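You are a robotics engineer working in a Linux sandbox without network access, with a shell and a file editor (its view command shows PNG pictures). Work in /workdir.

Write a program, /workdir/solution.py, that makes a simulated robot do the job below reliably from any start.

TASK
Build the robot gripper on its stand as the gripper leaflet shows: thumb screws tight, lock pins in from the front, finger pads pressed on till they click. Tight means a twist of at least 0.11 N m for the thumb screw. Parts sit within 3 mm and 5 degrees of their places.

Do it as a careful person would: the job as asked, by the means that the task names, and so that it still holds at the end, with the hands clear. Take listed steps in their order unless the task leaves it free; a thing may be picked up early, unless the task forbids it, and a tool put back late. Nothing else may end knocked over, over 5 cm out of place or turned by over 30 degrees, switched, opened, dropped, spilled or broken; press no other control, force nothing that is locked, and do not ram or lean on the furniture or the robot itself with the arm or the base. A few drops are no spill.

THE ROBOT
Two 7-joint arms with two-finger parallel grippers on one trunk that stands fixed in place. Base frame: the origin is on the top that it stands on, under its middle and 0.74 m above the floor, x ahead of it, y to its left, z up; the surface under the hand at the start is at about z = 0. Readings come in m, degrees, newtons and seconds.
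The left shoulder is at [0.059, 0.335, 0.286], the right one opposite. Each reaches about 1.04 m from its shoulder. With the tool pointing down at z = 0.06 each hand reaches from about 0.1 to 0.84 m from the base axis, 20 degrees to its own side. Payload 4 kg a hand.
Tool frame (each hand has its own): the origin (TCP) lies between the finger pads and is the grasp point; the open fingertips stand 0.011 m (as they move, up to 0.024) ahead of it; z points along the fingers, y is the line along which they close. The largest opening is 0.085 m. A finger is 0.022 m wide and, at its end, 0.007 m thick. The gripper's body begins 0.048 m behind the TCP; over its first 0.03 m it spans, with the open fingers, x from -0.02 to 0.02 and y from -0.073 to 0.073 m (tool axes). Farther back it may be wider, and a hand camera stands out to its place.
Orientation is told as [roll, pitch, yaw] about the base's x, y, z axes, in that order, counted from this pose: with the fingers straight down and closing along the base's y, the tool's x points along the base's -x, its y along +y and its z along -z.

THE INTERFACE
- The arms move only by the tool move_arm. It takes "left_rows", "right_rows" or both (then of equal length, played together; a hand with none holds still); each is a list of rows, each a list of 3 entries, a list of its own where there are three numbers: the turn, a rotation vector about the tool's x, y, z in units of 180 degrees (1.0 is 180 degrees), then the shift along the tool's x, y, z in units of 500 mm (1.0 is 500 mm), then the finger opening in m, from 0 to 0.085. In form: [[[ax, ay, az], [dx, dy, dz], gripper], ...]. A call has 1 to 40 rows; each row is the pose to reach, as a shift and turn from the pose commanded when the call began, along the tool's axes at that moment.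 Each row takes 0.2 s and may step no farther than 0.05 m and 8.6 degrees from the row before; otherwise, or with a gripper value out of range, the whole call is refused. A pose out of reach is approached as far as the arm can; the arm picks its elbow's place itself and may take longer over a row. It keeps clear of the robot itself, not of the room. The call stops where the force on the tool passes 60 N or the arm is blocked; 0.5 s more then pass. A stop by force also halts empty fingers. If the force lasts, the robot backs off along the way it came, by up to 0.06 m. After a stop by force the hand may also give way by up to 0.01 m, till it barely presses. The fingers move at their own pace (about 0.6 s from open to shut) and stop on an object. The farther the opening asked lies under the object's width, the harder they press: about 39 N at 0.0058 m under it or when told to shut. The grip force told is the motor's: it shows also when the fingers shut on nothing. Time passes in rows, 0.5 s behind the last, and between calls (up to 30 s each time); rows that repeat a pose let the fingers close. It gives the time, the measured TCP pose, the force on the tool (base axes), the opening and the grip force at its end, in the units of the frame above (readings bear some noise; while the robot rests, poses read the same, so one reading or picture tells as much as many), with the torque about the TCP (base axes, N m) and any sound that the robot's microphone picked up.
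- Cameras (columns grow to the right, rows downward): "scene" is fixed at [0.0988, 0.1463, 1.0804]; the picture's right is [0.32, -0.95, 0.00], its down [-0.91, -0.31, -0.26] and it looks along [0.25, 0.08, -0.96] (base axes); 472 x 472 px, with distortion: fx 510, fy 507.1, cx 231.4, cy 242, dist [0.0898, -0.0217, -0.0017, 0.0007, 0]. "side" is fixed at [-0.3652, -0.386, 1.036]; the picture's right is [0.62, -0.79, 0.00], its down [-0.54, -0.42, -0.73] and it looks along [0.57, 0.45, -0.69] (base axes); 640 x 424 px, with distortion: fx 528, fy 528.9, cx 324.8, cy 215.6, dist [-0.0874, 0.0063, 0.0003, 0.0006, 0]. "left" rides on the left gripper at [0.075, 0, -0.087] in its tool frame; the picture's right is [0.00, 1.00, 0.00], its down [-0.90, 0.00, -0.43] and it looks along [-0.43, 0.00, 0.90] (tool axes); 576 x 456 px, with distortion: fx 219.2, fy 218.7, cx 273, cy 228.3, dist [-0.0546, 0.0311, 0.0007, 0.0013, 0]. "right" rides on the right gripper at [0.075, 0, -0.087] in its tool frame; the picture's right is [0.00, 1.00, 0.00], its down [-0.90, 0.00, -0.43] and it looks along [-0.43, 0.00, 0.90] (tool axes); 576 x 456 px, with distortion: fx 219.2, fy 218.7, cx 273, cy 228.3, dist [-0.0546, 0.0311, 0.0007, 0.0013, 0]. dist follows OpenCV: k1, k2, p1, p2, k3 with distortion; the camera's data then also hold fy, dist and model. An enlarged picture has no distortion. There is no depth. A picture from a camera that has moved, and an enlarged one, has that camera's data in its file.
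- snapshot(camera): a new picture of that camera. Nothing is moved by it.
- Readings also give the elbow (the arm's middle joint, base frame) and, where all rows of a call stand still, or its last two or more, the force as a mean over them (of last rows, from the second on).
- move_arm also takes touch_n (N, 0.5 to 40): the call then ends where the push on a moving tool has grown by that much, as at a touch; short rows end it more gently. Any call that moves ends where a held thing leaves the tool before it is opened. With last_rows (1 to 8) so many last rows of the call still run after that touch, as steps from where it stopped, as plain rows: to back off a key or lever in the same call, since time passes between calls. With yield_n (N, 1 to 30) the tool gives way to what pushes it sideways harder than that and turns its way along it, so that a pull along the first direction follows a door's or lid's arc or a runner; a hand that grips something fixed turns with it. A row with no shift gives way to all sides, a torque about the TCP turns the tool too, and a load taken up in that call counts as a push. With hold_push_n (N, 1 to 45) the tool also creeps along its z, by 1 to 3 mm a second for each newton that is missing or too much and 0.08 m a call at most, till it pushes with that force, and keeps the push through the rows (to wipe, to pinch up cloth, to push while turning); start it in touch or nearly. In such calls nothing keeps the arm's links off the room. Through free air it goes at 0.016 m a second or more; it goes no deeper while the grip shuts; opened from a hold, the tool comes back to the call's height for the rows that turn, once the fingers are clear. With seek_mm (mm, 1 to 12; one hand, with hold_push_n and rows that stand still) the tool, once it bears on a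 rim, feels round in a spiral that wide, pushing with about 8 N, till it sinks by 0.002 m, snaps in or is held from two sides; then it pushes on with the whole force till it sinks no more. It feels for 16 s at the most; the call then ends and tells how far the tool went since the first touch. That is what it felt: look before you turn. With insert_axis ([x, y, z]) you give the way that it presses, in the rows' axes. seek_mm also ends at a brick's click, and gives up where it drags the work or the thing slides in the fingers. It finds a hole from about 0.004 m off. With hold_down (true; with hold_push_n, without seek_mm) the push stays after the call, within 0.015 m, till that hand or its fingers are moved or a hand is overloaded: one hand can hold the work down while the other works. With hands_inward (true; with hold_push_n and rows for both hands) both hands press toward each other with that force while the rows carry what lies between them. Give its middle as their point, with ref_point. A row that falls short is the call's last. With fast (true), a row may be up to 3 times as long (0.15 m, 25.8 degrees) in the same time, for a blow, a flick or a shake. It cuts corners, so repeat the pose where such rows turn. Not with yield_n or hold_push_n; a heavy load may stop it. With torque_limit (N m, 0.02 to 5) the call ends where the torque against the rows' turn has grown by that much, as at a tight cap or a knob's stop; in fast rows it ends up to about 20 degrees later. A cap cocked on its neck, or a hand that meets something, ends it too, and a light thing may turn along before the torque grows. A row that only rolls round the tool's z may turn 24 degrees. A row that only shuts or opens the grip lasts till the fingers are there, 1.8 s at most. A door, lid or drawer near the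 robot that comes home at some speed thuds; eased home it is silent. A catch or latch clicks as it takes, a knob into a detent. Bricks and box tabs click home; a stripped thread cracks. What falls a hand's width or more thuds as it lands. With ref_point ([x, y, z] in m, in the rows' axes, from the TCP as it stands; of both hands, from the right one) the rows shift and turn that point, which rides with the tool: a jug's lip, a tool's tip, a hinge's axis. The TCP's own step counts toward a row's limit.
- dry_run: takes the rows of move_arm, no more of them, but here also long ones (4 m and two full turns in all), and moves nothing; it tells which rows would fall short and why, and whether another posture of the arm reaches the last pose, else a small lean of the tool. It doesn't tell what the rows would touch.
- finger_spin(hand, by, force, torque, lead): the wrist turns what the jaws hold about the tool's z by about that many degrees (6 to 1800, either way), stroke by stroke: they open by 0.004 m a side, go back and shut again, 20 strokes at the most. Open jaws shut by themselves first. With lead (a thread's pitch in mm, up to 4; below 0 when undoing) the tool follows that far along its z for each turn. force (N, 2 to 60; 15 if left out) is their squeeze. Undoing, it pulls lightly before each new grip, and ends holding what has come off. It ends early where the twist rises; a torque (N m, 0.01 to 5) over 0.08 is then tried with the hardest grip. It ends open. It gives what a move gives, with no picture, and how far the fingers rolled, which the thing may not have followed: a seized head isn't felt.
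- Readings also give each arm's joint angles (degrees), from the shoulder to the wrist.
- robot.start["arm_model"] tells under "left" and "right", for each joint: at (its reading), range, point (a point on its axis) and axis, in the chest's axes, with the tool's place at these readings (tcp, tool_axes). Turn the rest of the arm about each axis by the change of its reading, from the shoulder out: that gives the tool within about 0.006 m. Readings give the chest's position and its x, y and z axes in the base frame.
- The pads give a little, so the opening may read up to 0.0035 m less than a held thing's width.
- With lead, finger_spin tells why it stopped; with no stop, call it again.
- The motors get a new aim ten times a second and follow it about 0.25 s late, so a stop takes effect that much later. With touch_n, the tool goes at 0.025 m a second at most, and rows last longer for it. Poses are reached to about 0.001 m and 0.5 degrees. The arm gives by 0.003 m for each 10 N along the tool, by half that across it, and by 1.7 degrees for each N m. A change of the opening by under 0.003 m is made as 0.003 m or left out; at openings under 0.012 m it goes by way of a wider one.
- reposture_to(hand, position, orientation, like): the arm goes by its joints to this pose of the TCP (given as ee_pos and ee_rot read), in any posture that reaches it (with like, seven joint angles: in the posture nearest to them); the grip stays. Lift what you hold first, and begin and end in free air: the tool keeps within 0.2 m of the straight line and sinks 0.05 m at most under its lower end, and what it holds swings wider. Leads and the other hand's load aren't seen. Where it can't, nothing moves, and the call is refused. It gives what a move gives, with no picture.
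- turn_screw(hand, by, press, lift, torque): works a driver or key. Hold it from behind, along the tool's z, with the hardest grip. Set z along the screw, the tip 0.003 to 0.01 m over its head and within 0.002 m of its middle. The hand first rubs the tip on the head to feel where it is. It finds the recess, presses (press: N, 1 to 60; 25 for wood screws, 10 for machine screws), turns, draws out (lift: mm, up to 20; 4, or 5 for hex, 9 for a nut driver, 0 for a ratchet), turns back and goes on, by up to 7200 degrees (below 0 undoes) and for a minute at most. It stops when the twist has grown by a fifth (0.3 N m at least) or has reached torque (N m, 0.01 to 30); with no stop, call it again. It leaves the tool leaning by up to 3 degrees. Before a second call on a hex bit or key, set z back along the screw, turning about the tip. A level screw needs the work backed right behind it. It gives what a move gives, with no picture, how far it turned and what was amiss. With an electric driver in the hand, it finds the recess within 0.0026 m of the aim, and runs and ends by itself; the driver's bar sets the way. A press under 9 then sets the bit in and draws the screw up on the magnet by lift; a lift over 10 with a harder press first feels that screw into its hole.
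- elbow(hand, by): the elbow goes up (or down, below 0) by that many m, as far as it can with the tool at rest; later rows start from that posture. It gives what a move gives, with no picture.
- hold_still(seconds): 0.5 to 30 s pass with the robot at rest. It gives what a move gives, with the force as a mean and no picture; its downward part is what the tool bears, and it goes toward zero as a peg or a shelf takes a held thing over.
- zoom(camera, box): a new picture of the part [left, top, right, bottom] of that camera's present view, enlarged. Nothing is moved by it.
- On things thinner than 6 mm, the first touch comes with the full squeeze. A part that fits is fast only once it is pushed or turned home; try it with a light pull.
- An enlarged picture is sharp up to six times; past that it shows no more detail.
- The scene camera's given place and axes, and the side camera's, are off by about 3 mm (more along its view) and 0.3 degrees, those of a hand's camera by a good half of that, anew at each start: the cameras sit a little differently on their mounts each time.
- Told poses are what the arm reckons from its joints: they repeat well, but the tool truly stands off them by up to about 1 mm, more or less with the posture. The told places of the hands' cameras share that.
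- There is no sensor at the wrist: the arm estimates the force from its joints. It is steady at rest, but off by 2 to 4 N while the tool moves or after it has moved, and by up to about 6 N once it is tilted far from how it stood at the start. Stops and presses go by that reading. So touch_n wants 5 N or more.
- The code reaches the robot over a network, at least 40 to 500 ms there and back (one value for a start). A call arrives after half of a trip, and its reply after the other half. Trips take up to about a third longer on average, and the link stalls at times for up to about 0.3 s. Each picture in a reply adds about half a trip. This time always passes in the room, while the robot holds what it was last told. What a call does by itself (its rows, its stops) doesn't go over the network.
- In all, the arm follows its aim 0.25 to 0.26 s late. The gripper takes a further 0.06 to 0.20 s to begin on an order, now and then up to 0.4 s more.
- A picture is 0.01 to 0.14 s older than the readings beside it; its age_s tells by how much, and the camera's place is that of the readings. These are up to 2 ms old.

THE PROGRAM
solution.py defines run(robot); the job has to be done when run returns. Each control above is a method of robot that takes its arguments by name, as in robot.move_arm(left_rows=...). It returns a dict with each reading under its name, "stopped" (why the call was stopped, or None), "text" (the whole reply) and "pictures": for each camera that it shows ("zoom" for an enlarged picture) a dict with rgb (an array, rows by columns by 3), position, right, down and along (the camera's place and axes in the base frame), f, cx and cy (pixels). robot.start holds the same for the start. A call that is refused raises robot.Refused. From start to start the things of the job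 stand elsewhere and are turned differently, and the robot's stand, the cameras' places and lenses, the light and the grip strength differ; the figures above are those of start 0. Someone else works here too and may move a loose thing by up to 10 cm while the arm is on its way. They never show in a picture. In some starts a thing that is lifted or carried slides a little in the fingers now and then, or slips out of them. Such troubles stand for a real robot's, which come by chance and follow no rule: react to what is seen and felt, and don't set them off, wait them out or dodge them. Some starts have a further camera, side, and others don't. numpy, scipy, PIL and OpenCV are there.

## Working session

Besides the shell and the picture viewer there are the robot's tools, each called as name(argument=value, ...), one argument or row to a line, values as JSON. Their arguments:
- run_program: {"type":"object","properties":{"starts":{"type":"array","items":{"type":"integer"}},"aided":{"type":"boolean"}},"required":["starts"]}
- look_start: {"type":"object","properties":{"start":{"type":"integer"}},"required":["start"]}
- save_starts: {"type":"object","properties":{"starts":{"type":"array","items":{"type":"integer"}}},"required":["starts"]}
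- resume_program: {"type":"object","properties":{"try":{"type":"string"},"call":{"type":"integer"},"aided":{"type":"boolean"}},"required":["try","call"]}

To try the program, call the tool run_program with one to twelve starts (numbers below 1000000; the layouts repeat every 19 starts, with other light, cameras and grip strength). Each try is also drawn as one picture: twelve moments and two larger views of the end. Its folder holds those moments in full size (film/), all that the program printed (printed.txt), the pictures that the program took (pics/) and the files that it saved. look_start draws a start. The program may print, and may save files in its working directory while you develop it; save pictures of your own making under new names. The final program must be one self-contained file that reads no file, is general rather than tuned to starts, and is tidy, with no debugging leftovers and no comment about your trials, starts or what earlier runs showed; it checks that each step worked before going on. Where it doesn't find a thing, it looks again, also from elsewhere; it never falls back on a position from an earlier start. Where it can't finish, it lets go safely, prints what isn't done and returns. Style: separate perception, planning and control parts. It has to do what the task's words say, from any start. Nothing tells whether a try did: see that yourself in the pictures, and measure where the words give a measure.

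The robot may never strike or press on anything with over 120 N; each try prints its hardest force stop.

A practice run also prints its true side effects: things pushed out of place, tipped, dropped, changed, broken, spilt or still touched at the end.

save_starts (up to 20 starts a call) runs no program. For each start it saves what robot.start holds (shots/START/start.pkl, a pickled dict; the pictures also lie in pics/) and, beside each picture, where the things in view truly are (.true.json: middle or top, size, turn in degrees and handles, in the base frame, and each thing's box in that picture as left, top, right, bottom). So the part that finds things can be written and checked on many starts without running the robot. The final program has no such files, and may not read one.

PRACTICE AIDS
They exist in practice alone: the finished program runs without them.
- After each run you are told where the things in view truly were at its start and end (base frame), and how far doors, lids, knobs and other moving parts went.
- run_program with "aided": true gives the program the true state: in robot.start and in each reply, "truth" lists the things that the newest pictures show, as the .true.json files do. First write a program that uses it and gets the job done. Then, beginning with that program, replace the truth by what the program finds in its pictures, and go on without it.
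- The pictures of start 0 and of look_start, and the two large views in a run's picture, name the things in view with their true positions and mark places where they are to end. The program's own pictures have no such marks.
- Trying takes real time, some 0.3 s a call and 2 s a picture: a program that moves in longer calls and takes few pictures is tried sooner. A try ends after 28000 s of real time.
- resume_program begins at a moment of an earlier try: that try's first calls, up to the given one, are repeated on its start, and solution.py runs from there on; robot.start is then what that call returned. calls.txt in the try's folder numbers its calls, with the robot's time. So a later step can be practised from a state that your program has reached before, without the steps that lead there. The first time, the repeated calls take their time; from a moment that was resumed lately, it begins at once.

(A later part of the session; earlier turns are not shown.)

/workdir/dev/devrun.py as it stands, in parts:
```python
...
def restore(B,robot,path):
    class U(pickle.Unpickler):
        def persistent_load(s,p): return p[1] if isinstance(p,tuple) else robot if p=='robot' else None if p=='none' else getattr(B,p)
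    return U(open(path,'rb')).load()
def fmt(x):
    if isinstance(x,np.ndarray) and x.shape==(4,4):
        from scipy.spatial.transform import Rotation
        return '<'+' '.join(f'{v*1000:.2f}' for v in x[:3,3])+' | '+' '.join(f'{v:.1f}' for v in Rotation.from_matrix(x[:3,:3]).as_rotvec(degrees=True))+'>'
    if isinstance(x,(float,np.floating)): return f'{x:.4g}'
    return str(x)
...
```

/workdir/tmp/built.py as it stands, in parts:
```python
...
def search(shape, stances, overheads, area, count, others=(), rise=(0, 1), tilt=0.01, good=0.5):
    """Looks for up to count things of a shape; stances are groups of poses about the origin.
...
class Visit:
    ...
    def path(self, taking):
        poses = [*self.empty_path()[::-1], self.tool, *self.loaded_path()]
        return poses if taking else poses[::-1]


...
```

```bash
cd /workdir; cat dev/m20_view.py; cat dev/off.py; cat dev/devrun.py
```

```text
from m12_kinds import *
# ---8<---
# ============================================================================
# Perception
# ============================================================================


def saturate(contrast):
    """An edge's contrast, in units of the picture's grain, as a strength from 0 to 1."""
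    cube = contrast * contrast * contrast
    return cube / (cube + 3.0 ** 3)


class View:
    """An undistorted picture with the pose of its camera (x right, y down, z along)."""

    def __init__(self, picture, camera, blockers=()):
        self.camera, self.eye, self.blockers = camera, camera[:3, 3], list(blockers)
        self.f, self.centre = picture["f"], np.array([picture["cx"], picture["cy"]], float)
        self.size = np.array(picture["rgb"].shape[1::-1])
        tone = cv2.GaussianBlur(np.sqrt(picture["rgb"].astype(np.float32) + 12) * 3200, (0, 0), 0.8)
        fine = tone - cv2.GaussianBlur(tone, (0, 0), 1.5)
        self.tone, self.grain = tone.astype(np.uint16), max(50.0, 1.5 * float(np.median(np.abs(fine[::3, ::3]))))
        self.paints = self._paints(cv2.GaussianBlur(picture["rgb"], (0, 0), 0.8))

    @staticmethod
    def _paints(rgb):
        """For each pixel, one bit for each paint that it may show."""
        hue, pure, bright = cv2.split(cv2.cvtColor(rgb.astype(np.float32) / 255, cv2.COLOR_RGB2HSV))
        usual = np.percentile(bright[::4, ::4], 70)
        vivid = (pure > 0.42) & (bright > 0.22 * usual)
        may_be = {"steel": ~vivid, "white": (pure < 0.3) & (bright > 0.6 * usual),
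                  "dark": ~vivid & (bright < 0.62 * usual),
                  "red": vivid & ((hue > 335) | (hue < 11)), "orange": vivid & (hue > 9) & (hue < 35),
                  "yellow": vivid & (hue > 36) & (hue < 66),
                  "brass": (pure > 0.3) & (bright > 0.22 * usual) & (hue > 28) & (hue < 66),
                  "green": (pure > 0.3) & (bright > 0.22 * usual) & (hue > 105) & (hue < 172)}
        return sum(may_be[paint].astype(np.uint8) << n for n, paint in enumerate(PAINTS))

    def moved(self, change):
        """The same picture with its camera, and the hand that it shows, moved by a change of pose."""
        other = copy.copy(self)
        other.camera, other.blockers = change @ self.camera, [(shape, change @ T) for shape, T in self.blockers]
        other.eye = other.camera[:3, 3]
        return other

    def project(self, points):
        """Pixels and depths of points."""
        p = (points - self.eye) @ self.camera[:3, :3]
        depth = np.maximum(p[..., 2], 1e-3)
        return self.centre + self.f * p[..., :2] / depth[..., None], depth

    def on_level(self, pixels, z=0.0):
        """The points at a height that pixels show."""
        p = (np.asarray(pixels, float) - self.centre) / self.f
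        rays = np.concatenate([p, np.ones_like(p[..., :1])], -1) @ self.camera[:3, :3].T
        return self.eye + rays * ((z - self.eye[2]) / np.minimum(rays[..., 2:], -0.2))

    def shows(self, points, border=4):
        pixels, depth = self.project(points)
        return (depth > 0.02) & (pixels > border).all(-1) & (pixels < self.size - 1 - border).all(-1)

    def open_to(self, points, others=()):
        """Which points are in the picture and hidden by none of the (shape, pose) pairs."""
        seen = self.shows(points)
        for shape, T in [*self.blockers, *others]:
            back = inverse(T)
            seen[seen] = ~shape.hides(place(back, points[seen]), place(back, self.eye))
        return seen

    def painted(self, points, paints):
        """Which points show the paints (numbers in PAINTS) that they should."""
        pixels = np.clip(self.project(points)[0].round(), 0, self.size - 1).astype(int)
        return (self.paints[pixels[:, 1], pixels[:, 0]] >> paints.astype(np.uint8)) & 1

    def _contrasts(self, pixels, normals, span, coloured):
        """The contrast of crisp edges that lie along the given ones, at each pixel's step across them.

        coloured marks those that have to part two colours.
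        """
        offsets = np.arange(-span - 6, span + 7)[:, None]
        lines = [cv2.remap(self.tone, ((pixels + side * normals[:, ::-1] * [1, -1])[:, None]
                                       + offsets * normals[:, None]).astype(np.float32),
                           None, cv2.INTER_LINEAR, borderMode=cv2.BORDER_REPLICATE).astype(np.float32)
                 for side in (-2, 0, 2)]
        profile = (lines[0] + lines[1] + lines[2]) / 3
        slope = (profile[:, 2:] - profile[:, :-2]) / 2
        crisp = slope[:, 4:-4] - 0.3 * (slope[:, :-8] + slope[:, 8:])
        askew = (lines[2] - lines[0])[:, 5:-5] * 0.4
        across, crisp, askew = (np.einsum("nkc,nkc->nk", g, g) for g in (slope[:, 4:-4], crisp, askew))
        contrasts = np.sqrt(np.maximum(np.minimum(across, crisp) - askew, 0)) / self.grain
        if np.any(coloured):
            colour = unit(profile[coloured])
            contrasts[coloured] *= np.linalg.norm(colour[:, 10:] - colour[:, :-10], axis=2) > 0.12
        return contrasts

    def matches(self, points, along, reach, coloured=False):
        """For edge points: the picture's edges beside them, as offsets in m and contrasts.

        Also gives, for each point, the way in space along which those offsets count.
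        """
        pixels, depth = self.project(points)
        normals = unit(self.project(points + MM * along)[0] - pixels)[:, ::-1] * [-1, 1]
        span = int(np.clip(np.ceil(reach * self.f / np.median(depth)), 3, 60))
        contrasts = self._contrasts(pixels, normals, span, coloured)
        before, here, after = contrasts[:, :-2], contrasts[:, 1:-1], contrasts[:, 2:]
        peak = (here > before) & (here >= after)
        fine = np.where(peak, (before - after) / np.minimum(2 * (before - 2 * here + after), -1e-6), 0)
        offsets = (np.arange(-span, span + 1) + fine) * (depth / self.f)[:, None]
        lean = np.sum(normals * (pixels - self.centre), 1) / self.f
        return offsets, np.where(peak, here, 0), np.c_[normals, -lean] @ self.camera[:3, :3].T


class Sighting:
    """A shape's pose as pictures give it, and how well they bear it out (0 to 1)."""

    def __init__(self, T, edges=0.0, paint=0.0, seen=0.0):
        self.pose, self.edges, self.paint, self.seen = T, edges, paint, seen
        self.score = edges * min(1.0, 0.15 + paint) * min(1.0, 0.3 + seen)


def fit(shape, T, views, spread, frame=None, others=(), reach=2 * MM):
    """Moves a shape from a guessed pose till its edges lie on those of the pictures.

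    spread tells how far the guess may be off: in mm along and in degrees about the axes of
    frame (by default the base's, at the shape's middle). The search begins as wide as reach.
    """
    frame = pose(place(T, shape.middle)) if frame is None else frame
    pivot, axes, guess = frame[:3, 3], frame[:3, :3], T
    distances = np.array([np.linalg.norm(place(T, shape.middle) - view.eye) for view in views])
    sway = np.maximum(0.08 * MM, 0.003 * (distances - 0.13)) * (len(views) > 1) + 1e-6
    stiffness = np.r_[np.array(spread[:3]) * MM, np.radians(spread[3:]), np.repeat(sway, 3)] ** -2.0
    change, chosen = np.zeros(len(stiffness)), [None] * len(views)
    pixel = np.maximum(0.25 * MM, distances / [view.f for view in views])
    for step, width in enumerate(np.r_[reach, np.geomspace(reach, 0.25 * MM, 9), 0.25 * MM]):
        normal, pull, agreed, total, whole = np.diag(stiffness), -stiffness * change, 0.0, 1e-9, 1e-9
        for n, view in enumerate(views):
            eye, own = place(inverse(T), view.eye), slice(6 + 3 * n, 9 + 3 * n)
            if step % 3 == 0:
                facing = shape.edges_facing(eye)
                chosen[n] = facing[view.open_to(place(T, shape.edges[facing, :3]), others)], len(facing)
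            if len(chosen[n][0]) < 6:
                continue
            points, along, weight = shape.outline(eye, chosen[n][0])
            points, sigma = place(T, points), max(width, pixel[n])
            offsets, contrast, way = view.matches(points + change[own], along @ T[:3, :3].T, 2.6 * sigma,
                                                  shape.ribbed and shape.on_contour(eye, chosen[n][0]))
            strength = saturate(contrast)
            vote = strength * np.sqrt(contrast) * np.exp(-0.5 * (offsets / sigma) ** 2)
            votes = vote.sum(1) + 1e-9
            trust = 0.5 * weight * votes / (votes + 0.7) / (0.3 * MM + sigma) ** 2
            J = np.zeros((len(points), len(change)))
            J[:, :3], J[:, 3:6], J[:, own] = way @ axes, np.cross(points - pivot - axes @ change[:3], way) @ axes, way
            normal += J.T @ (J * trust[:, None])
            pull += J.T @ (trust * (vote * offsets).sum(1) / votes)
            agreed += weight @ (strength * np.exp(-0.5 * (offsets / (1.3 * sigma)) ** 2)).max(1)
            total += weight.sum()
            whole = max(whole, len(points) / chosen[n][1])
        change += np.linalg.solve(normal, pull) * (1.3 if width > 0.4 * MM else 1.0)
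        spin = Rotation.from_rotvec(axes @ change[3:6]).as_matrix()
        T = pose(pivot + axes @ change[:3] + spin @ (guess[:3, 3] - pivot), spin @ guess[:3, :3])
    return Sighting(T, agreed / total, paint_agreement(shape, T, views, others), whole)


def paint_agreement(shape, T, views, others=()):
    """The share of the shape's visible surface that shows its paint; glare in one picture counts less."""
    shares = []
    for view in views:
        marks = shape.marks(unit(place(inverse(T), view.eye) - shape.middle)[None])[0, shape.EDGE_MARKS:]
        points = place(T, marks[:, :3])
        seen = view.open_to(points, others)
        if seen.any():
            shares.append((view.painted(points[seen], marks[seen, 6]).mean() + 1e-3) * np.ones(seen.sum()))
    shares = np.concatenate(shares or [[0.0]])
    return float(np.percentile(shares, 75))


def fit_from_many(shape, guesses, views, spread, frame=None, others=(), reach=2 * MM, enough=0.6):
    """The best fit from several guesses, tried in order till one is good enough."""
    best = Sighting(guesses[0])
    for guess in guesses:
        found = fit(shape, guess, views, spread, frame, others, reach)
        best = found if found.score > best.score else best
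        if best.score > enough:
            break
    return best


def camera_mount(picture, told, opening):
    """Where a hand's camera truly sits on its tool, from a picture of the open pads (None: not seen)."""
    guesses = [pose(np.array(offset) * MM) for offset in
               sorted(itertools.product((-3, 0, 3), (-3, 0, 3), (0,)), key=np.linalg.norm)]
    found = fit_from_many(Shape(pad_solids(opening), 1.0), guesses, [View(picture, told)],
                          (2, 2, 2, 0.1, 0.1, 0.2), told, reach=2.5 * MM, enough=0.55)
    return inverse(found.pose) @ told if found.score > 0.35 else None
"""dev only: rebuilds views of a run offline"""
import sys; sys.path.insert(0,'/workdir/dev')
import devrun,glob,re,os,json,cv2,numpy as np
from devrun import fmt
B=devrun.load('/workdir/tmp/built.py')
class Run:
    def __init__(s,run):
        s.d=f'/workdir/runs/{run}'; s.log=open(s.d+'/log.txt').read()
        s.calls=[int(m) for m in re.findall(r'^#(\d+) zoom',s.log,re.M)]
        s.fs=sorted(glob.glob(s.d+'/pics/*_zoom.png'),key=lambda f:int(os.path.basename(f).split('_')[0]))[-len(s.calls):]
    def job(s,n):
        k=max(int(re.search(r'state_(\d+)',f).group(1)) for f in glob.glob(s.d+'/state_*.pkl') if int(re.search(r'state_(\d+)',f).group(1))<=n)
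        return devrun.restore(B,None,f'{s.d}/state_{k}.pkl')
    def view(s,n,job=None):
        job=job or s.job(n); f=s.fs[s.calls.index(n)]; j=json.load(open(f[:-4]+'.json')); rgb=cv2.imread(f)[...,::-1].copy()
        told=B.pose(j['position'],np.array([j['right'],j['down'],j['along']]).T)
        best=None
        for m in re.finditer(r'^#(\d+) \w+ ([lr]) .*?> (\S+) (\S+) (\S+) \| (\S+) (\S+) (\S+) F .*? w([\d.]+)',s.log,re.M):
            if int(m.group(1))>n: break
            v=list(map(float,m.groups()[2:])); T=B.pose(np.array(v[:3])/1000,B.Rotation.from_euler('xyz',v[3:6],degrees=True).as_matrix()@B.TOOL_DOWN)
            if np.linalg.norm((T@B.NOMINAL_MOUNT)[:3,3]-told[:3,3])<0.006: best=(m.group(2),T,v[6]/1000)
        arm=job.shop.arms['left' if best[0]=='l' else 'right']
        v=B.View(dict(rgb=rgb,f=j['f'],cx=j['cx'],cy=j['cy']),best[1]@arm.mount,[(B.hand_shape(best[2]),best[1])]); v.rgb=rgb; v.n=n; v.tool=best[1]; return v
def draw(v,things,colours=((255,0,255),(0,255,0),(0,255,255))):
    im=v.rgb[...,::-1].copy()
    for k,(shape,T) in enumerate(things):
        eye=B.place(B.inverse(T),v.eye); p,a,w=shape.outline(eye,shape.edges_facing(eye)); P=B.place(T,p); P=P[v.open_to(P)]
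        for q in v.project(P)[0]: cv2.circle(im,(int(q[0]*16),int(q[1]*16)),13,colours[k%len(colours)],-1,cv2.LINE_AA,4)
    return im
def show(ims,cols=3,k=.75):
    ims=[cv2.resize(i,None,fx=k,fy=k,interpolation=cv2.INTER_AREA) for i in ims]
    h=max(i.shape[0] for i in ims);w=max(i.shape[1] for i in ims); cols=min(cols,len(ims))
    M=np.zeros((h*((len(ims)+cols-1)//cols),w*cols,3),np.uint8)
    for k,i in enumerate(ims): M[k//cols*h:k//cols*h+i.shape[0],k%cols*w:k%cols*w+i.shape[1]]=i
    cv2.imwrite('/workdir/tmp/a.png',M)
"""dev only: runs the built program with logging, overlays, cached scenes and saved states"""
import os; os.environ['OPENBLAS_NUM_THREADS']='1'
import sys,re,json,pickle,time,io,traceback,importlib.util
sys.path.insert(0,'/workdir/dev')
import build; from harness import *
def load(name='built.py'):
    src=build.build(); spec=importlib.util.spec_from_loader('built',None); B=importlib.util.module_from_spec(spec)
    open(name,'w').write(src); sys.modules['built']=B; exec(compile(src,os.path.abspath(name),'exec'),B.__dict__); return B
def named(B): return {id(v):k for k,v in B.__dict__.items() if isinstance(v,(B.Kind,B.Shape))}
def save(B,job,robot,path):
    names=named(B)
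    class P(pickle.Pickler):
        def persistent_id(s,o):
            if o is robot: return 'robot'
            if isinstance(o,(B.Relief,B.Site,B.Hold)): return 'none'
            if isinstance(o,dict) and 'pictures' in o and o['pictures']: return ('reading',{k:v for k,v in o.items() if k not in('pictures','truth')})
            return names.get(id(o))
    with open(path,'wb') as f: P(f).dump(job)
def restore(B,robot,path):
    class U(pickle.Unpickler):
        def persistent_load(s,p): return p[1] if isinstance(p,tuple) else robot if p=='robot' else None if p=='none' else getattr(B,p)
    return U(open(path,'rb')).load()
def fmt(x):
    if isinstance(x,np.ndarray) and x.shape==(4,4):
        from scipy.spatial.transform import Rotation
        return '<'+' '.join(f'{v*1000:.2f}' for v in x[:3,3])+' | '+' '.join(f'{v:.1f}' for v in Rotation.from_matrix(x[:3,:3]).as_rotvec(degrees=True))+'>'
    if isinstance(x,(float,np.floating)): return f'{x:.4g}'
    return str(x)
def dumper(B,robot):
    import cv2
    names=named(B); os.makedirs('dump',exist_ok=True); count=[0]
    class P(pickle.Pickler):
        def persistent_id(s,o):
            if isinstance(o,B.View): return ('view',o.n)
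            if isinstance(o,B.Shape) and id(o) not in names and hasattr(o,'tenths'): return ('hand',o.tenths)
            return names.get(id(o))
    hs=B._hand_shape
    def hand(t): s=hs(t); s.tenths=t; return s
    B._hand_shape=hand
    def dump(tag,views,data):
        for v in views:
            if not os.path.exists(f'dump/view{v.n}.pkl'):
                with open(f'dump/view{v.n}.pkl','wb') as f: P(f).dump((cv2.imencode('.png',v.rgb)[1],v.f,v.centre,v.camera,v.blockers))
        count[0]+=1
        with open(f'dump/{views[-1].n:04d}_{count[0]:04d}_{tag}.pkl','wb') as f: P(f).dump(data)
    return dump
def undump(B,path):
    import cv2
    d=os.path.dirname(path)
    class U(pickle.Unpickler):
        def persistent_load(s,p):
            if not isinstance(p,tuple): return getattr(B,p)
            if p[0]=='hand': return B._hand_shape(p[1])
            png,f,c,cam,bl=U(open(f'{d}/view{p[1]}.pkl','rb')).load(); rgb=cv2.imdecode(png,1)
            v=B.View({'rgb':rgb,'f':f,'cx':c[0],'cy':c[1]},cam,bl); v.rgb=rgb; v.n=p[1]; return v
    return U(open(path,'rb')).load()
def instrument(B,robot,overlays=True):
    dump=dumper(B,robot) if overlays else lambda *a:None
    import cv2
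    B.note=lambda *w: robot.say('  *',*map(fmt,w))
    init=B.View.__init__
    def vinit(s,picture,*a,**k): init(s,picture,*a,**k); s.n=robot.n; s.rgb=picture['rgb'] if overlays else None
    B.View.__init__=vinit
    os.makedirs('ov',exist_ok=True)
    def overlay(shape,T,views,tag):
        if not overlays: return
        v=views[-1]; im=v.rgb[...,::-1].copy(); eye=B.place(B.inverse(T),v.eye); p,a,w=shape.outline(eye,shape.edges_facing(eye)); P=B.place(T,p); P=P[v.open_to(P)]
        for q in v.project(P)[0]: cv2.circle(im,(int(q[0]*16),int(q[1]*16)),13,(255,0,255),-1,cv2.LINE_AA,4)
        cv2.putText(im,f'{v.n} {tag}',(4,16),0,0.55,(0,255,255),1,cv2.LINE_AA); cv2.imwrite(f'ov/{v.n:04d}_{tag.split()[0]}.jpg',im)
    m=B.Scene.measure
    def measure(s,shape,T,views,*a,**k):
        f=m(s,shape,T,views,*a,**k); name=next((x.name for x in B.STEPS if x.shape is shape),'housing').split()[-1]
        robot.say(f'  . {name} n={len(views)} e={f.edges:.2f} p={f.paint:.2f} s={f.seen:.2f} by',fmt(B.inverse(T)@f.pose)); overlay(shape,f.pose,views,f'{name} {f.score:.2f}')
        dump(name,views,dict(shape=shape,T=T,views=views,args=a[:1],found=f.pose,others=[(x,P) for x,P in s.near(B.place(T,shape.middle),shape.radius+0.08,a[1] if len(a)>1 else ()) if P is not T])); return f
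    B.Scene.measure=measure
    ch=B.Handling.check_hold
    def check_hold(s,*a,**k):
        before,old=s.hold,s.held; pic=s._picture; got=[]
        s._picture=lambda: (got.append(pic()),got[-1])[1]
        try: ch(s,*a,**k)
        finally: del s._picture
        d=B.apart(s.held,old); h=got[-1]
        if not s.seen or d[0]>1e-9: robot.say('  . held',None if not s.seen else fmt(s.held@B.inverse(old))+(' True' if d[0]>0.001 or d[1]>2 else ''))
        overlay(s.kind.shape,h.tool@s.held,[h.view],'held')
        dump('held_'+s.kind.name.split()[-1],[before.view,h.view],dict(kind=s.kind,before=before,hold=h,expected=old,result=s.held,seen=s.seen))
    B.Handling.check_hold=check_hold
    mf=B.Scene.misfit
    def misfit(s,part,number,views):
        r=mf(s,part,number,views); name=part.kind.name.split()[-1]
        for v in views: overlay(part.kind.shape,part.pose,[v],f'misfit {name}')
        dump('misfit_'+name,views,dict(kind=part.kind,number=number,views=views,scene=s,part=part)); return r
    B.Scene.misfit=misfit
    B.print=lambda *a: (print(*[re.sub(r'; the commanded pose.*?one','',x) for x in a]),robot.say('!!',*a))
    pl=B.Transfers.plan
    def plan(s,part,*a,**k):
        t=time.process_time(); r=pl(s,part,*a,**k); v,w=r[:2]
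        robot.say(f'== plan {part.kind.name} {v.hand} w={v.width*1000:.1f} tilt {B.angle(v.tool[:3,2],-B.Z):.0f}>{B.angle(w.tool[:3,2],-B.Z):.0f} to={'bench' if r[2] is None else 'seat' if r[2].push else 'holder'} grip',fmt(v.grip),f'{time.process_time()-t:.1f}s'); return r
    B.Transfers.plan=plan
def run(robot,cached=True,until=None,overlays=True,resume=None):
    B=load(); start=int(re.search(r'start(\d+)',os.getcwd()).group(1)); t0=time.process_time()
    first=int(re.search(r'state_(\d+)',resume).group(1)) if resume else 0
    robot=Proxy(robot,first); instrument(B,robot,overlays)
    job=restore(B,robot,resume) if resume else B.Job(robot)
    if not hasattr(job.scene,'refuted'): job.scene.refuted=[]
    if resume:
        job.handling=None
        for a in job.shop.arms.values(): a.snaps=0
    class Enough(BaseException): pass
    fp=B.Job.fit_part
    def fit_part(s,kind,number,*a,**k):
        if until and (kind.name,number)==until: raise Enough
        save(B,s,robot,f'state_{robot.n}.pkl'); robot.say(f'==== {kind.name} {number} (state_{robot.n}) cpu {time.process_time()-t0:.0f}')
        return fp(s,kind,number,*a,**k)
    B.Job.fit_part=fit_part
    def prepare(s):
        if resume: s.shop.motions.furnish(s.scene); return
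        sc=s.scene
        for a in s.shop.arms.values(): a.calibrate()
        sc.housing,sc.leaflet,sc.boards,P=pickle.load(open(f'/workdir/tmp/scene{start%19}.pkl','rb')); sc.parts=[B.Part(B.STEPS[k],T) for k,T in P]
        s.shop.motions.furnish(sc)
    if cached or resume: B.Job.prepare=prepare
    try:
        if hasattr(job,'work'): job.work()
        else: job.prepare(); job.build()
    except Enough: pass
    except Exception: print(traceback.format_exc()[-900:]); robot.say(traceback.format_exc())
    print(f'calls {robot.n} cpu {time.process_time()-t0:.0f}')
```

```bash
cd /workdir; cat > tmp/h.py <<'E'
import sys; sys.path.insert(0,'/workdir/dev')
from off import *
for d in sorted(glob.glob('/workdir/runs/03[14]_start*')+glob.glob('/workdir/runs/02[78]_start*')):
    fs=sorted(glob.glob(d+'/state_*.pkl'),key=lambda f:int(re.search(r'state_(\d+)',f).group(1)))
    try: j=devrun.restore(B,None,fs[0])
    except Exception as e: print(d,e); continue
    s=j.scene; print(d[14:],fmt(s.housing),'boards z',[round(b[2,3]*1e3,1) for b in s.boards],'leaf',None if s.leaflet is None else round(s.leaflet[2,3]*1e3,1), len(s.parts))
E
python tmp/h.py; dev/pic 034_start60 1,2,3,4,5,6 3 0.8
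```

```text
027_start0 <357.17 260.41 69.81 | -0.0 0.0 -90.0> boards z [np.float64(0.4), np.float64(-0.9)] leaf -7.7 15
027_start1 <308.36 360.27 68.39 | -0.0 0.0 -89.9> boards z [np.float64(-1.3), np.float64(-1.5)] leaf -1.6 15
027_start2 <358.24 60.01 69.03 | -0.0 0.0 -90.0> boards z [np.float64(1.1), np.float64(-0.9)] leaf -7.8 15
027_start3 <357.76 60.06 69.07 | -0.0 0.0 -90.1> boards z [np.float64(0.1), np.float64(-2.3)] leaf -2.4 15
027_start4 <308.20 310.16 68.77 | -0.0 -0.0 -90.0> boards z [np.float64(0.4), np.float64(-0.0)] leaf -8.4 15
027_start5 <307.93 9.73 69.19 | 0.0 -0.0 -90.1> boards z [np.float64(-1.0), np.float64(-0.5)] leaf -3.1 15
028_start10 <357.18 60.21 69.99 | -0.0 0.0 -90.0> boards z [np.float64(-0.3), np.float64(-0.0)] leaf -1.0 14
028_start11 <357.17 60.14 70.11 | 0.0 0.0 -90.0> boards z [np.float64(1.2), np.float64(-1.2)] leaf -0.6 15
028_start12 <356.77 308.89 70.03 | -0.0 -0.0 -90.3> boards z [np.float64(-0.8), np.float64(0.8)] leaf -2.8 15
028_start6 <356.98 -38.89 68.08 | 0.0 0.0 -89.9> boards z [np.float64(0.7), np.float64(-2.0)] leaf -6.2 15
028_start7 <359.27 61.23 68.98 | 0.0 0.0 -90.0> boards z [np.float64(-0.9), np.float64(0.1)] leaf -4.6 15
028_start8 <357.41 60.51 69.52 | -0.0 0.0 -89.9> boards z [np.float64(1.0), np.float64(-1.2)] leaf -0.5 15
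028_start9 <357.55 -140.33 68.71 | -0.0 0.0 -90.0> boards z [np.float64(-0.4), np.float64(-1.2)] leaf -4.1 15
031_start32 <358.14 209.68 70.01 | 0.0 -0.0 -89.9> boards z [np.float64(1.2), np.float64(-0.2)] leaf -2.4 15
031_start33 <357.58 -139.45 68.19 | 0.0 0.0 -90.0> boards z [np.float64(-0.7), np.float64(-1.1)] leaf -4.3 15
031_start34 <256.69 60.82 67.98 | -0.0 0.0 -90.0> boards z [np.float64(0.5), np.float64(-1.7)] leaf -1.7 15
031_start35 <357.93 -139.44 68.87 | 0.0 0.0 -90.0> boards z [np.float64(0.9), np.float64(1.1)] leaf -1.8 15
031_start36 <358.74 410.34 69.38 | 0.0 0.0 -89.7> boards z [np.float64(0.8), np.float64(-0.3)] leaf -1.0 15
031_start37 <257.68 -40.22 68.64 | 0.0 0.0 -90.0> boards z [np.float64(1.8), np.float64(-2.2)] leaf -2.3 15
034_start58 <307.29 360.18 69.86 | -0.0 0.0 -90.0> boards z [np.float64(0.3), np.float64(-2.3)] leaf -2.1 15
034_start59 <356.90 61.02 71.39 | 0.0 0.0 -90.0> boards z [np.float64(1.1), np.float64(-0.3)] leaf -4.3 15
034_start60 <358.50 60.02 62.94 | 0.0 -0.0 -90.0> boards z [np.float64(0.5), np.float64(-0.9)] leaf -0.6 15
034_start61 <308.77 310.48 68.28 | 0.0 0.0 -89.9> boards z [np.float64(-0.7), np.float64(-1.7)] leaf -8.2 15
034_start62 <307.20 10.88 70.02 | -0.0 0.0 -89.9> boards z [np.float64(-0.8), np.float64(-1.1)] leaf 0.1 15
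034_start65 <358.01 60.50 68.27 | -0.0 0.0 -90.1> boards z [np.float64(-0.5), np.float64(-1.2)] leaf -1.8 15
034_start67 <356.47 60.42 69.36 | 0.0 0.0 -89.9> boards z [np.float64(0.7), np.float64(-0.8)] leaf -1.3 15
034_start68 <356.70 60.49 69.62 | 0.0 0.0 -90.0> boards z [np.float64(1.0), np.float64(-1.3)] leaf -2.6 15
```

View /workdir/tmp/a.png

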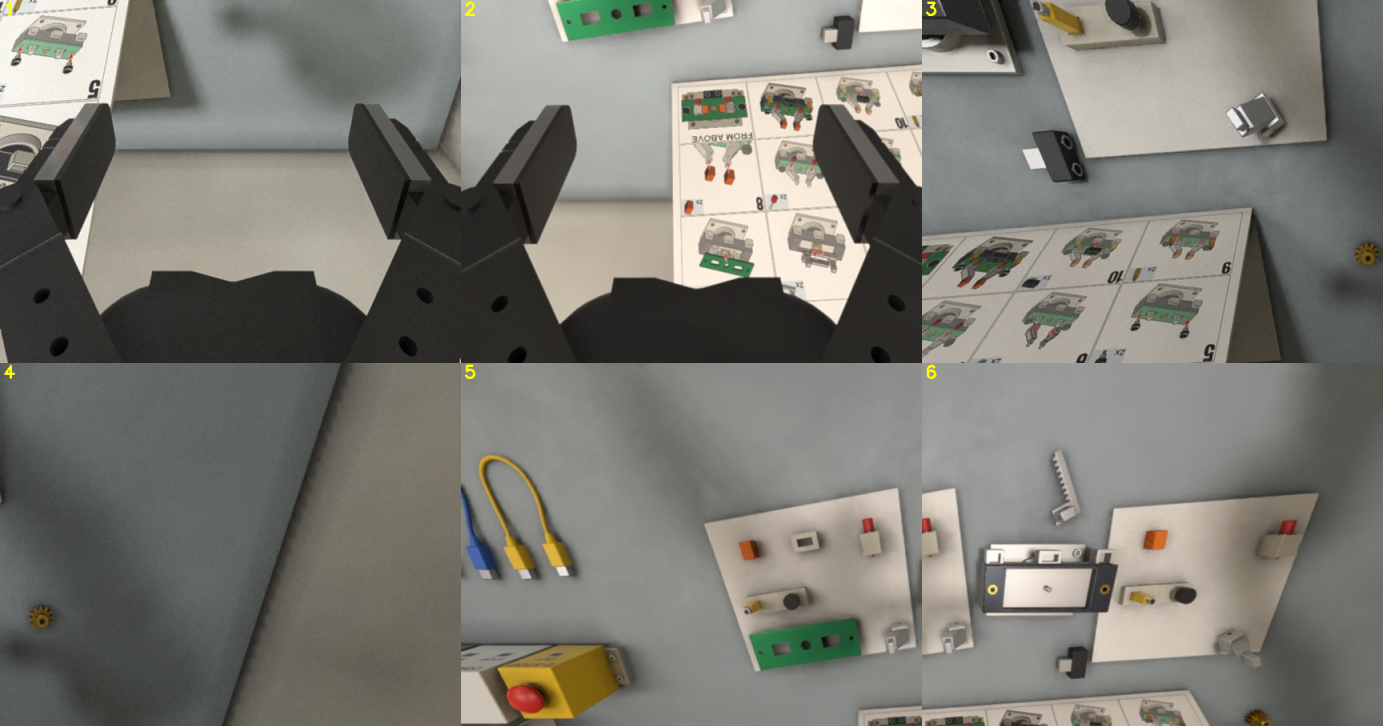

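```bash
cd /workdir; FIT=1 dev/lg 034_start65 '==== cover 0' | grep -v '^  \* like\|^  \* press\|housing n=' | head -120; grep -n 'found thumb' runs/034_start65/log.txt
```

```text
==== cover 0 (state_205) cpu 106
== plan cover right w=54.0 tilt 1>0 to=seat grip <0.00 0.00 17.41 | 0.0 180.0 0.0> 1.0s
  . cover n=1 e=0.94 p=0.96 s=0.97 by <-0.89 0.84 0.18 | 0.7 -0.1 -0.1>
  . cover n=1 e=0.95 p=0.96 s=0.97 by <-0.03 0.00 0.12 | -0.0 -0.0 0.0>
  . cover n=1 e=0.95 p=0.96 s=0.97 by <-0.00 -0.00 -0.01 | -0.1 -0.0 -0.0>
  . cover n=2 e=0.94 p=0.96 s=0.97 by <0.55 0.56 -0.15 | -0.0 0.1 0.0>
  . cover n=2 e=0.94 p=0.96 s=0.97 by <0.00 0.00 -0.07 | -0.0 0.0 -0.0>
  . cover n=1 e=0.94 p=0.96 s=0.97 by <0.06 0.06 0.04 | 0.0 0.1 0.0>
  . cover n=3 e=0.93 p=0.96 s=0.97 by <0.40 -0.36 0.07 | -0.2 0.0 -0.0>
  . cover n=3 e=0.93 p=0.96 s=0.97 by <0.00 -0.01 -0.03 | -0.0 0.0 0.0>
  . cover n=1 e=0.92 p=0.96 s=0.97 by <0.21 -0.16 -0.01 | -0.1 0.0 -0.0>
#217 move r n4 d20.0 g0 touch=25 > 423.5 -238.4 52.8 | 0.0 0.1 -99.3 F 0.2 0.8 0.0 w17.9  STOP row 4 the held thing left the tool
#218 move r n7 d20.3 g0 touch=10 > 424.1 -238.2 44.9 | 0.0 0.1 -99.3 F -0.5 1.3 2.4 w0.0  STOP row 6 touch
!! Trying again: the cover doesn't come free.
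== plan cover right w=54.0 tilt 0>0 to=seat grip <0.00 0.00 17.41 | 0.0 180.0 0.0> 0.3s
  . cover n=1 e=0.87 p=0.96 s=1.00 by <0.56 -3.43 -9.98 | -0.0 -1.7 -0.5>
  . cover n=1 e=0.93 p=0.96 s=0.98 by <-0.23 -0.02 -2.27 | -0.0 -0.0 -0.0>
  . cover n=1 e=0.94 p=0.96 s=1.00 by <-0.03 -0.01 0.03 | -0.1 -0.3 -0.0>
  . cover n=2 e=0.91 p=0.96 s=1.00 by <-0.37 -0.12 -0.07 | -0.3 -0.3 -0.0>
  . cover n=2 e=0.91 p=0.96 s=0.98 by <-0.02 -0.00 -0.29 | -0.0 -0.0 0.0>
  . cover n=1 e=0.88 p=0.92 s=1.00 by <-0.02 -0.02 0.22 | -0.2 -0.3 -0.0>
!! Trying again: the cover lies otherwise than planned for.
== plan cover right w=54.0 tilt 15>15 to=seat grip <1.37 0.00 19.09 | -0.0 -165.0 -0.0> 0.5s
  . cover n=1 e=0.97 p=0.96 s=0.99 by <-0.77 -0.34 0.41 | -0.1 0.2 0.0>
  . cover n=1 e=0.97 p=0.96 s=1.00 by <-0.03 -0.00 -0.00 | -0.0 0.0 -0.0>
  . cover n=1 e=0.97 p=0.96 s=1.00 by <0.01 -0.00 0.06 | -0.1 0.2 0.0>
  . cover n=2 e=0.96 p=0.96 s=1.00 by <0.25 0.17 -0.24 | -0.1 0.1 0.0>
  . cover n=2 e=0.96 p=0.96 s=1.00 by <-0.02 -0.00 -0.03 | -0.0 0.0 0.0>
  . cover n=1 e=0.95 p=0.96 s=1.00 by <0.04 0.01 -0.03 | -0.1 0.1 0.0>
  . cover n=3 e=0.94 p=0.96 s=1.00 by <0.52 0.07 0.22 | -0.1 0.2 -0.0>
  . cover n=3 e=0.94 p=0.96 s=1.00 by <-0.06 -0.01 -0.02 | -0.0 0.0 -0.0>
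  . cover n=1 e=0.92 p=0.85 s=0.84 by <0.34 0.03 0.10 | -0.1 0.3 0.0>
  . held <-0.35 -0.03 -0.16 | 0.1 0.2 0.0>
  . held <-0.21 -0.03 0.11 | 0.0 0.1 -0.1>
  . held <-0.20 0.02 0.36 | -0.0 0.6 -0.0>
#257 move r n19 d27.0 g0 touch=6 > 357.8 60.4 90.5 | 0.1 14.1 89.9 F -1.7 1.6 0.5 w54.0  STOP row 19 touch
  * touch 0.002584 <-0.06 -0.23 2.58 | -0.0 -0.0 0.0>
  * end 0.002584 <-0.06 -0.23 2.58 | -0.0 -0.0 0.0>
  * misfit <0.31 0.02 0.64 | 0.3 0.0 0.0>
  * closed -0.0002246
==== thumb screw 0 (state_270) cpu 114
!! Looking again: the thumb screw can't be gripped as it seems to lie.
  * board 0.9214 <-0.62 -0.68 -0.74 | 0.0 0.0 0.1> (np.float64(0.001256213411330378), np.float64(0.07837972137970892))
  * found thumb screw 0.8458 <293.09 257.44 -15.63 | 1.5 1.0 -9.7>
== plan thumb screw left w=19.9 tilt 7>7 to=seat grip <0.00 -2.07 45.62 | -123.7 -123.7 -7.6> 1.1s
  . screw n=1 e=0.56 p=0.96 s=1.00 by <-0.20 -1.15 -0.39 | 2.9 -1.7 -0.4>
  . screw n=1 e=0.61 p=0.79 s=1.00 by <-0.42 -1.05 -0.19 | 0.0 -0.0 0.1>
  . screw n=1 e=0.61 p=0.79 s=1.00 by <0.03 0.10 -0.06 | 0.3 -0.0 0.0>
  . screw n=2 e=0.62 p=0.83 s=1.00 by <-0.07 0.24 -0.94 | 1.4 -0.4 0.2>
  . screw n=2 e=0.59 p=0.83 s=1.00 by <-0.05 -0.09 -0.88 | 0.0 -0.0 0.5>
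  . screw n=1 e=0.58 p=0.79 s=1.00 by <-0.07 0.07 -0.33 | 0.3 -0.2 -0.0>
  . screw n=3 e=0.51 p=0.79 s=1.00 by <0.36 0.59 -2.64 | 1.8 -0.9 0.2>
  . screw n=3 e=0.54 p=0.83 s=1.00 by <0.31 0.47 -2.67 | 0.0 -0.0 -0.1>
  . screw n=1 e=0.56 p=0.83 s=0.92 by <-0.30 -0.46 -0.65 | 0.5 -0.3 0.0>
  . held <0.56 0.02 0.22 | 0.0 -0.5 -0.0>
  . cover n=1 e=0.93 p=1.00 s=0.38 by <-0.65 -0.17 0.20 | -0.0 0.1 -0.1>
  . cover n=2 e=0.92 p=1.00 s=0.37 by <0.50 0.18 0.11 | 0.0 0.0 -0.0>
  * touch -0.00127 <0.36 -0.17 -1.27 | 0.0 0.0 0.1>
  * end -0.00127 <0.36 -0.17 -1.27 | 0.0 0.0 0.1>
  * misfit None
!! Looking again: the thumb screw isn't seen in its seat.
  * found thumb screw 0.8484 <358.05 127.27 109.74 | -7.6 179.5 0.8>
== plan thumb screw left w=19.9 tilt 44>45 to=bench grip <0.00 -16.34 12.41 | -35.2 -35.2 -84.9> 1.2s
  . screw n=1 e=0.91 p=1.00 s=1.00 by <0.64 -0.64 -0.33 | 0.5 0.3 -0.1>
  . screw n=1 e=0.92 p=1.00 s=1.00 by <0.01 -0.01 0.00 | 0.0 -0.0 -0.2>
  . screw n=1 e=0.92 p=1.00 s=1.00 by <-0.01 0.03 -0.00 | 0.1 0.0 -0.0>
  . screw n=2 e=0.89 p=0.96 s=1.00 by <-0.01 -0.10 0.21 | 0.2 0.0 -0.3>
  . screw n=2 e=0.89 p=0.96 s=1.00 by <0.04 -0.07 0.04 | 0.0 -0.0 -0.3>
  . screw n=1 e=0.87 p=1.00 s=1.00 by <-0.04 0.07 0.01 | 0.1 -0.0 -0.0>
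  . screw n=3 e=0.87 p=0.96 s=1.00 by <-0.06 0.04 -0.00 | 0.1 -0.0 -0.4>
  . screw n=3 e=0.88 p=0.96 s=1.00 by <0.01 0.01 -0.00 | 0.0 -0.0 -0.4>
  . screw n=1 e=0.84 p=0.96 s=1.00 by <-0.06 0.05 -0.01 | -0.1 -0.1 -0.0>
  . held <-0.12 0.02 -0.06 | -0.0 0.0 0.0>
#352 move l n7 d8.0 g0 touch=5 > 222.9 -12.4 24.9 | 0.2 -45.0 89.8 F 2.2 3.4 3.5 w19.9  STOP row 7 touch
  . screw n=2 e=0.85 p=1.00 s=1.00 by <0.17 -0.43 0.03 | 0.4 -0.1 0.0>
  . screw n=2 e=0.86 p=1.00 s=1.00 by <-0.01 -0.12 -0.05 | 0.0 0.0 -0.2>
  . screw n=1 e=0.86 p=0.96 s=1.00 by <0.07 -0.12 -0.15 | 0.2 0.0 -0.0>
!! Looking again: the thumb screw can't be gripped as it seems to lie.
  * found thumb screw 0.8632 <223.03 4.52 36.56 | -10.6 179.3 -0.2>
== plan thumb screw right w=19.9 tilt 45>45 to=bench grip <0.00 -16.34 12.41 | -35.2 -35.2 -84.9> 0.9s
  . screw n=1 e=0.82 p=1.00 s=1.00 by <0.69 -1.34 0.64 | 0.0 0.4 0.0>
  . screw n=1 e=0.83 p=1.00 s=1.00 by <0.05 0.17 0.24 | 0.0 0.0 0.0>
  . screw n=1 e=0.83 p=1.00 s=1.00 by <0.02 0.12 0.09 | 0.2 0.0 0.0>
  . screw n=2 e=0.84 p=1.00 s=1.00 by <0.17 0.58 0.77 | 0.5 -0.1 0.1>
  . screw n=2 e=0.83 p=1.00 s=1.00 by <0.03 0.12 0.07 | 0.0 0.0 0.0>
  . screw n=1 e=0.84 p=1.00 s=1.00 by <0.00 0.01 -0.01 | 0.3 -0.0 -0.0>
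  . screw n=3 e=0.80 p=1.00 s=1.00 by <0.09 0.44 0.10 | 0.7 -0.1 -0.0>
  . screw n=3 e=0.80 p=1.00 s=1.00 by <0.01 -0.02 -0.02 | 0.0 0.0 -0.2>
  . screw n=1 e=0.73 p=0.92 s=1.00 by <-0.18 0.30 0.01 | 0.4 0.4 -0.0>
  . held <-0.29 -0.03 0.01 | 0.0 0.1 0.0>
#388 move r n7 d8.0 g0 touch=5 > 158.2 96.3 24.7 | -0.2 -45.3 -14.7 F -1.7 0.8 1.6 w19.6  STOP row 7 touch
  . screw n=2 e=0.79 p=0.96 s=1.00 by <-0.22 -0.45 0.02 | 0.9 0.4 -0.2>
  . screw n=2 e=0.79 p=0.96 s=1.00 by <0.01 -0.11 -0.05 | 0.0 0.0 -0.6>
  . screw n=1 e=0.79 p=0.96 s=1.00 by <0.04 0.02 0.04 | 0.3 -0.0 -0.0>
!! Looking again: the thumb screw can't be gripped as it seems to lie.
  * found thumb screw 0.8656 <176.02 91.89 37.58 | -11.6 179.0 1.3>
== plan thumb screw left w=19.9 tilt 46>45 to=bench grip <0.00 -16.34 12.41 | -35.2 -35.2 -84.9> 0.6s
  . screw n=1 e=0.86 p=1.00 s=1.00 by <0.53 -0.67 0.57 | -0.0 0.6 0.2>
  . screw n=1 e=0.86 p=1.00 s=1.00 by <-0.10 0.38 0.43 | -0.0 0.0 0.0>
  . screw n=1 e=0.86 p=1.00 s=1.00 by <-0.03 -0.05 0.13 | -0.4 0.0 0.0>
  . screw n=2 e=0.88 p=1.00 s=1.00 by <-0.20 0.53 1.34 | -0.3 0.1 0.0>
  . screw n=2 e=0.88 p=1.00 s=1.00 by <-0.08 0.32 0.19 | -0.0 0.0 -0.1>
  . screw n=1 e=0.87 p=1.00 s=1.00 by <0.01 -0.17 -0.02 | 0.0 0.1 -0.0>
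  . screw n=3 e=0.85 p=1.00 s=1.00 by <0.02 0.00 0.10 | -0.1 0.1 -0.3>
  . screw n=3 e=0.85 p=1.00 s=1.00 by <0.00 0.02 0.00 | -0.0 0.0 -0.5>
  . screw n=1 e=0.80 p=1.00 s=1.00 by <0.04 -0.15 0.01 | 0.2 0.2 -0.0>
  . held <0.01 0.08 0.01 | -0.0 0.1 -0.0>
#424 move l n7 d8.0 g0 touch=5 > 223.4 -12.7 25.0 | 0.3 -45.1 89.5 F -0.4 3.7 4.4 w19.9  STOP row 7 touch
  . screw n=2 e=0.85 p=1.00 s=1.00 by <0.11 -0.42 0.01 | 0.4 -0.2 -0.3>
  . screw n=2 e=0.86 p=1.00 s=1.00 by <0.01 -0.06 -0.03 | 0.0 -0.0 -0.3>
  . screw n=1 e=0.86 p=0.96 s=1.00 by <-0.14 -0.11 -0.16 | 0.2 0.1 -0.0>
!! Looking again: the thumb screw can't be gripped as it seems to lie.
  * found thumb screw 0.8218 <223.36 4.45 35.84 | -5.6 179.9 0.5>
== plan thumb screw right w=19.9 tilt 45>45 to=bench grip <0.00 -16.34 12.41 | -35.2 -35.2 -84.9> 1.4s
  . screw n=1 e=0.81 p=1.00 s=1.00 by <0.39 0.20 0.11 | -0.3 0.3 0.0>
  . screw n=1 e=0.80 p=1.00 s=1.00 by <0.02 0.09 -0.05 | -0.0 0.0 0.0>
  . screw n=1 e=0.81 p=1.00 s=1.00 by <-0.09 -0.13 -0.01 | -0.4 0.2 0.0>
  . screw n=2 e=0.84 p=1.00 s=1.00 by <-0.15 -0.62 0.68 | -0.7 0.2 -0.1>
  . screw n=2 e=0.83 p=1.00 s=1.00 by <0.00 -0.06 0.04 | -0.0 0.0 0.1>
  . screw n=1 e=0.87 p=1.00 s=1.00 by <-0.02 -0.06 0.02 | -0.3 0.0 0.0>
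59:  * found thumb screw 0.8197 <360.00 -226.13 8.73 | 0.3 -0.4 -99.3>
71:  * found thumb screw 0.8638 <294.42 255.64 42.00 | -0.2 179.4 1.4>
438:  * found thumb screw 0.8458 <293.09 257.44 -15.63 | 1.5 1.0 -9.7>
512:  * found thumb screw 0.8484 <358.05 127.27 109.74 | -7.6 179.5 0.8>
566:  * found thumb screw 0.8632 <223.03 4.52 36.56 | -10.6 179.3 -0.2>
622:  * found thumb screw 0.8656 <176.02 91.89 37.58 | -11.6 179.0 1.3>
676:  * found thumb screw 0.8218 <223.36 4.45 35.84 | -5.6 179.9 0.5>
```

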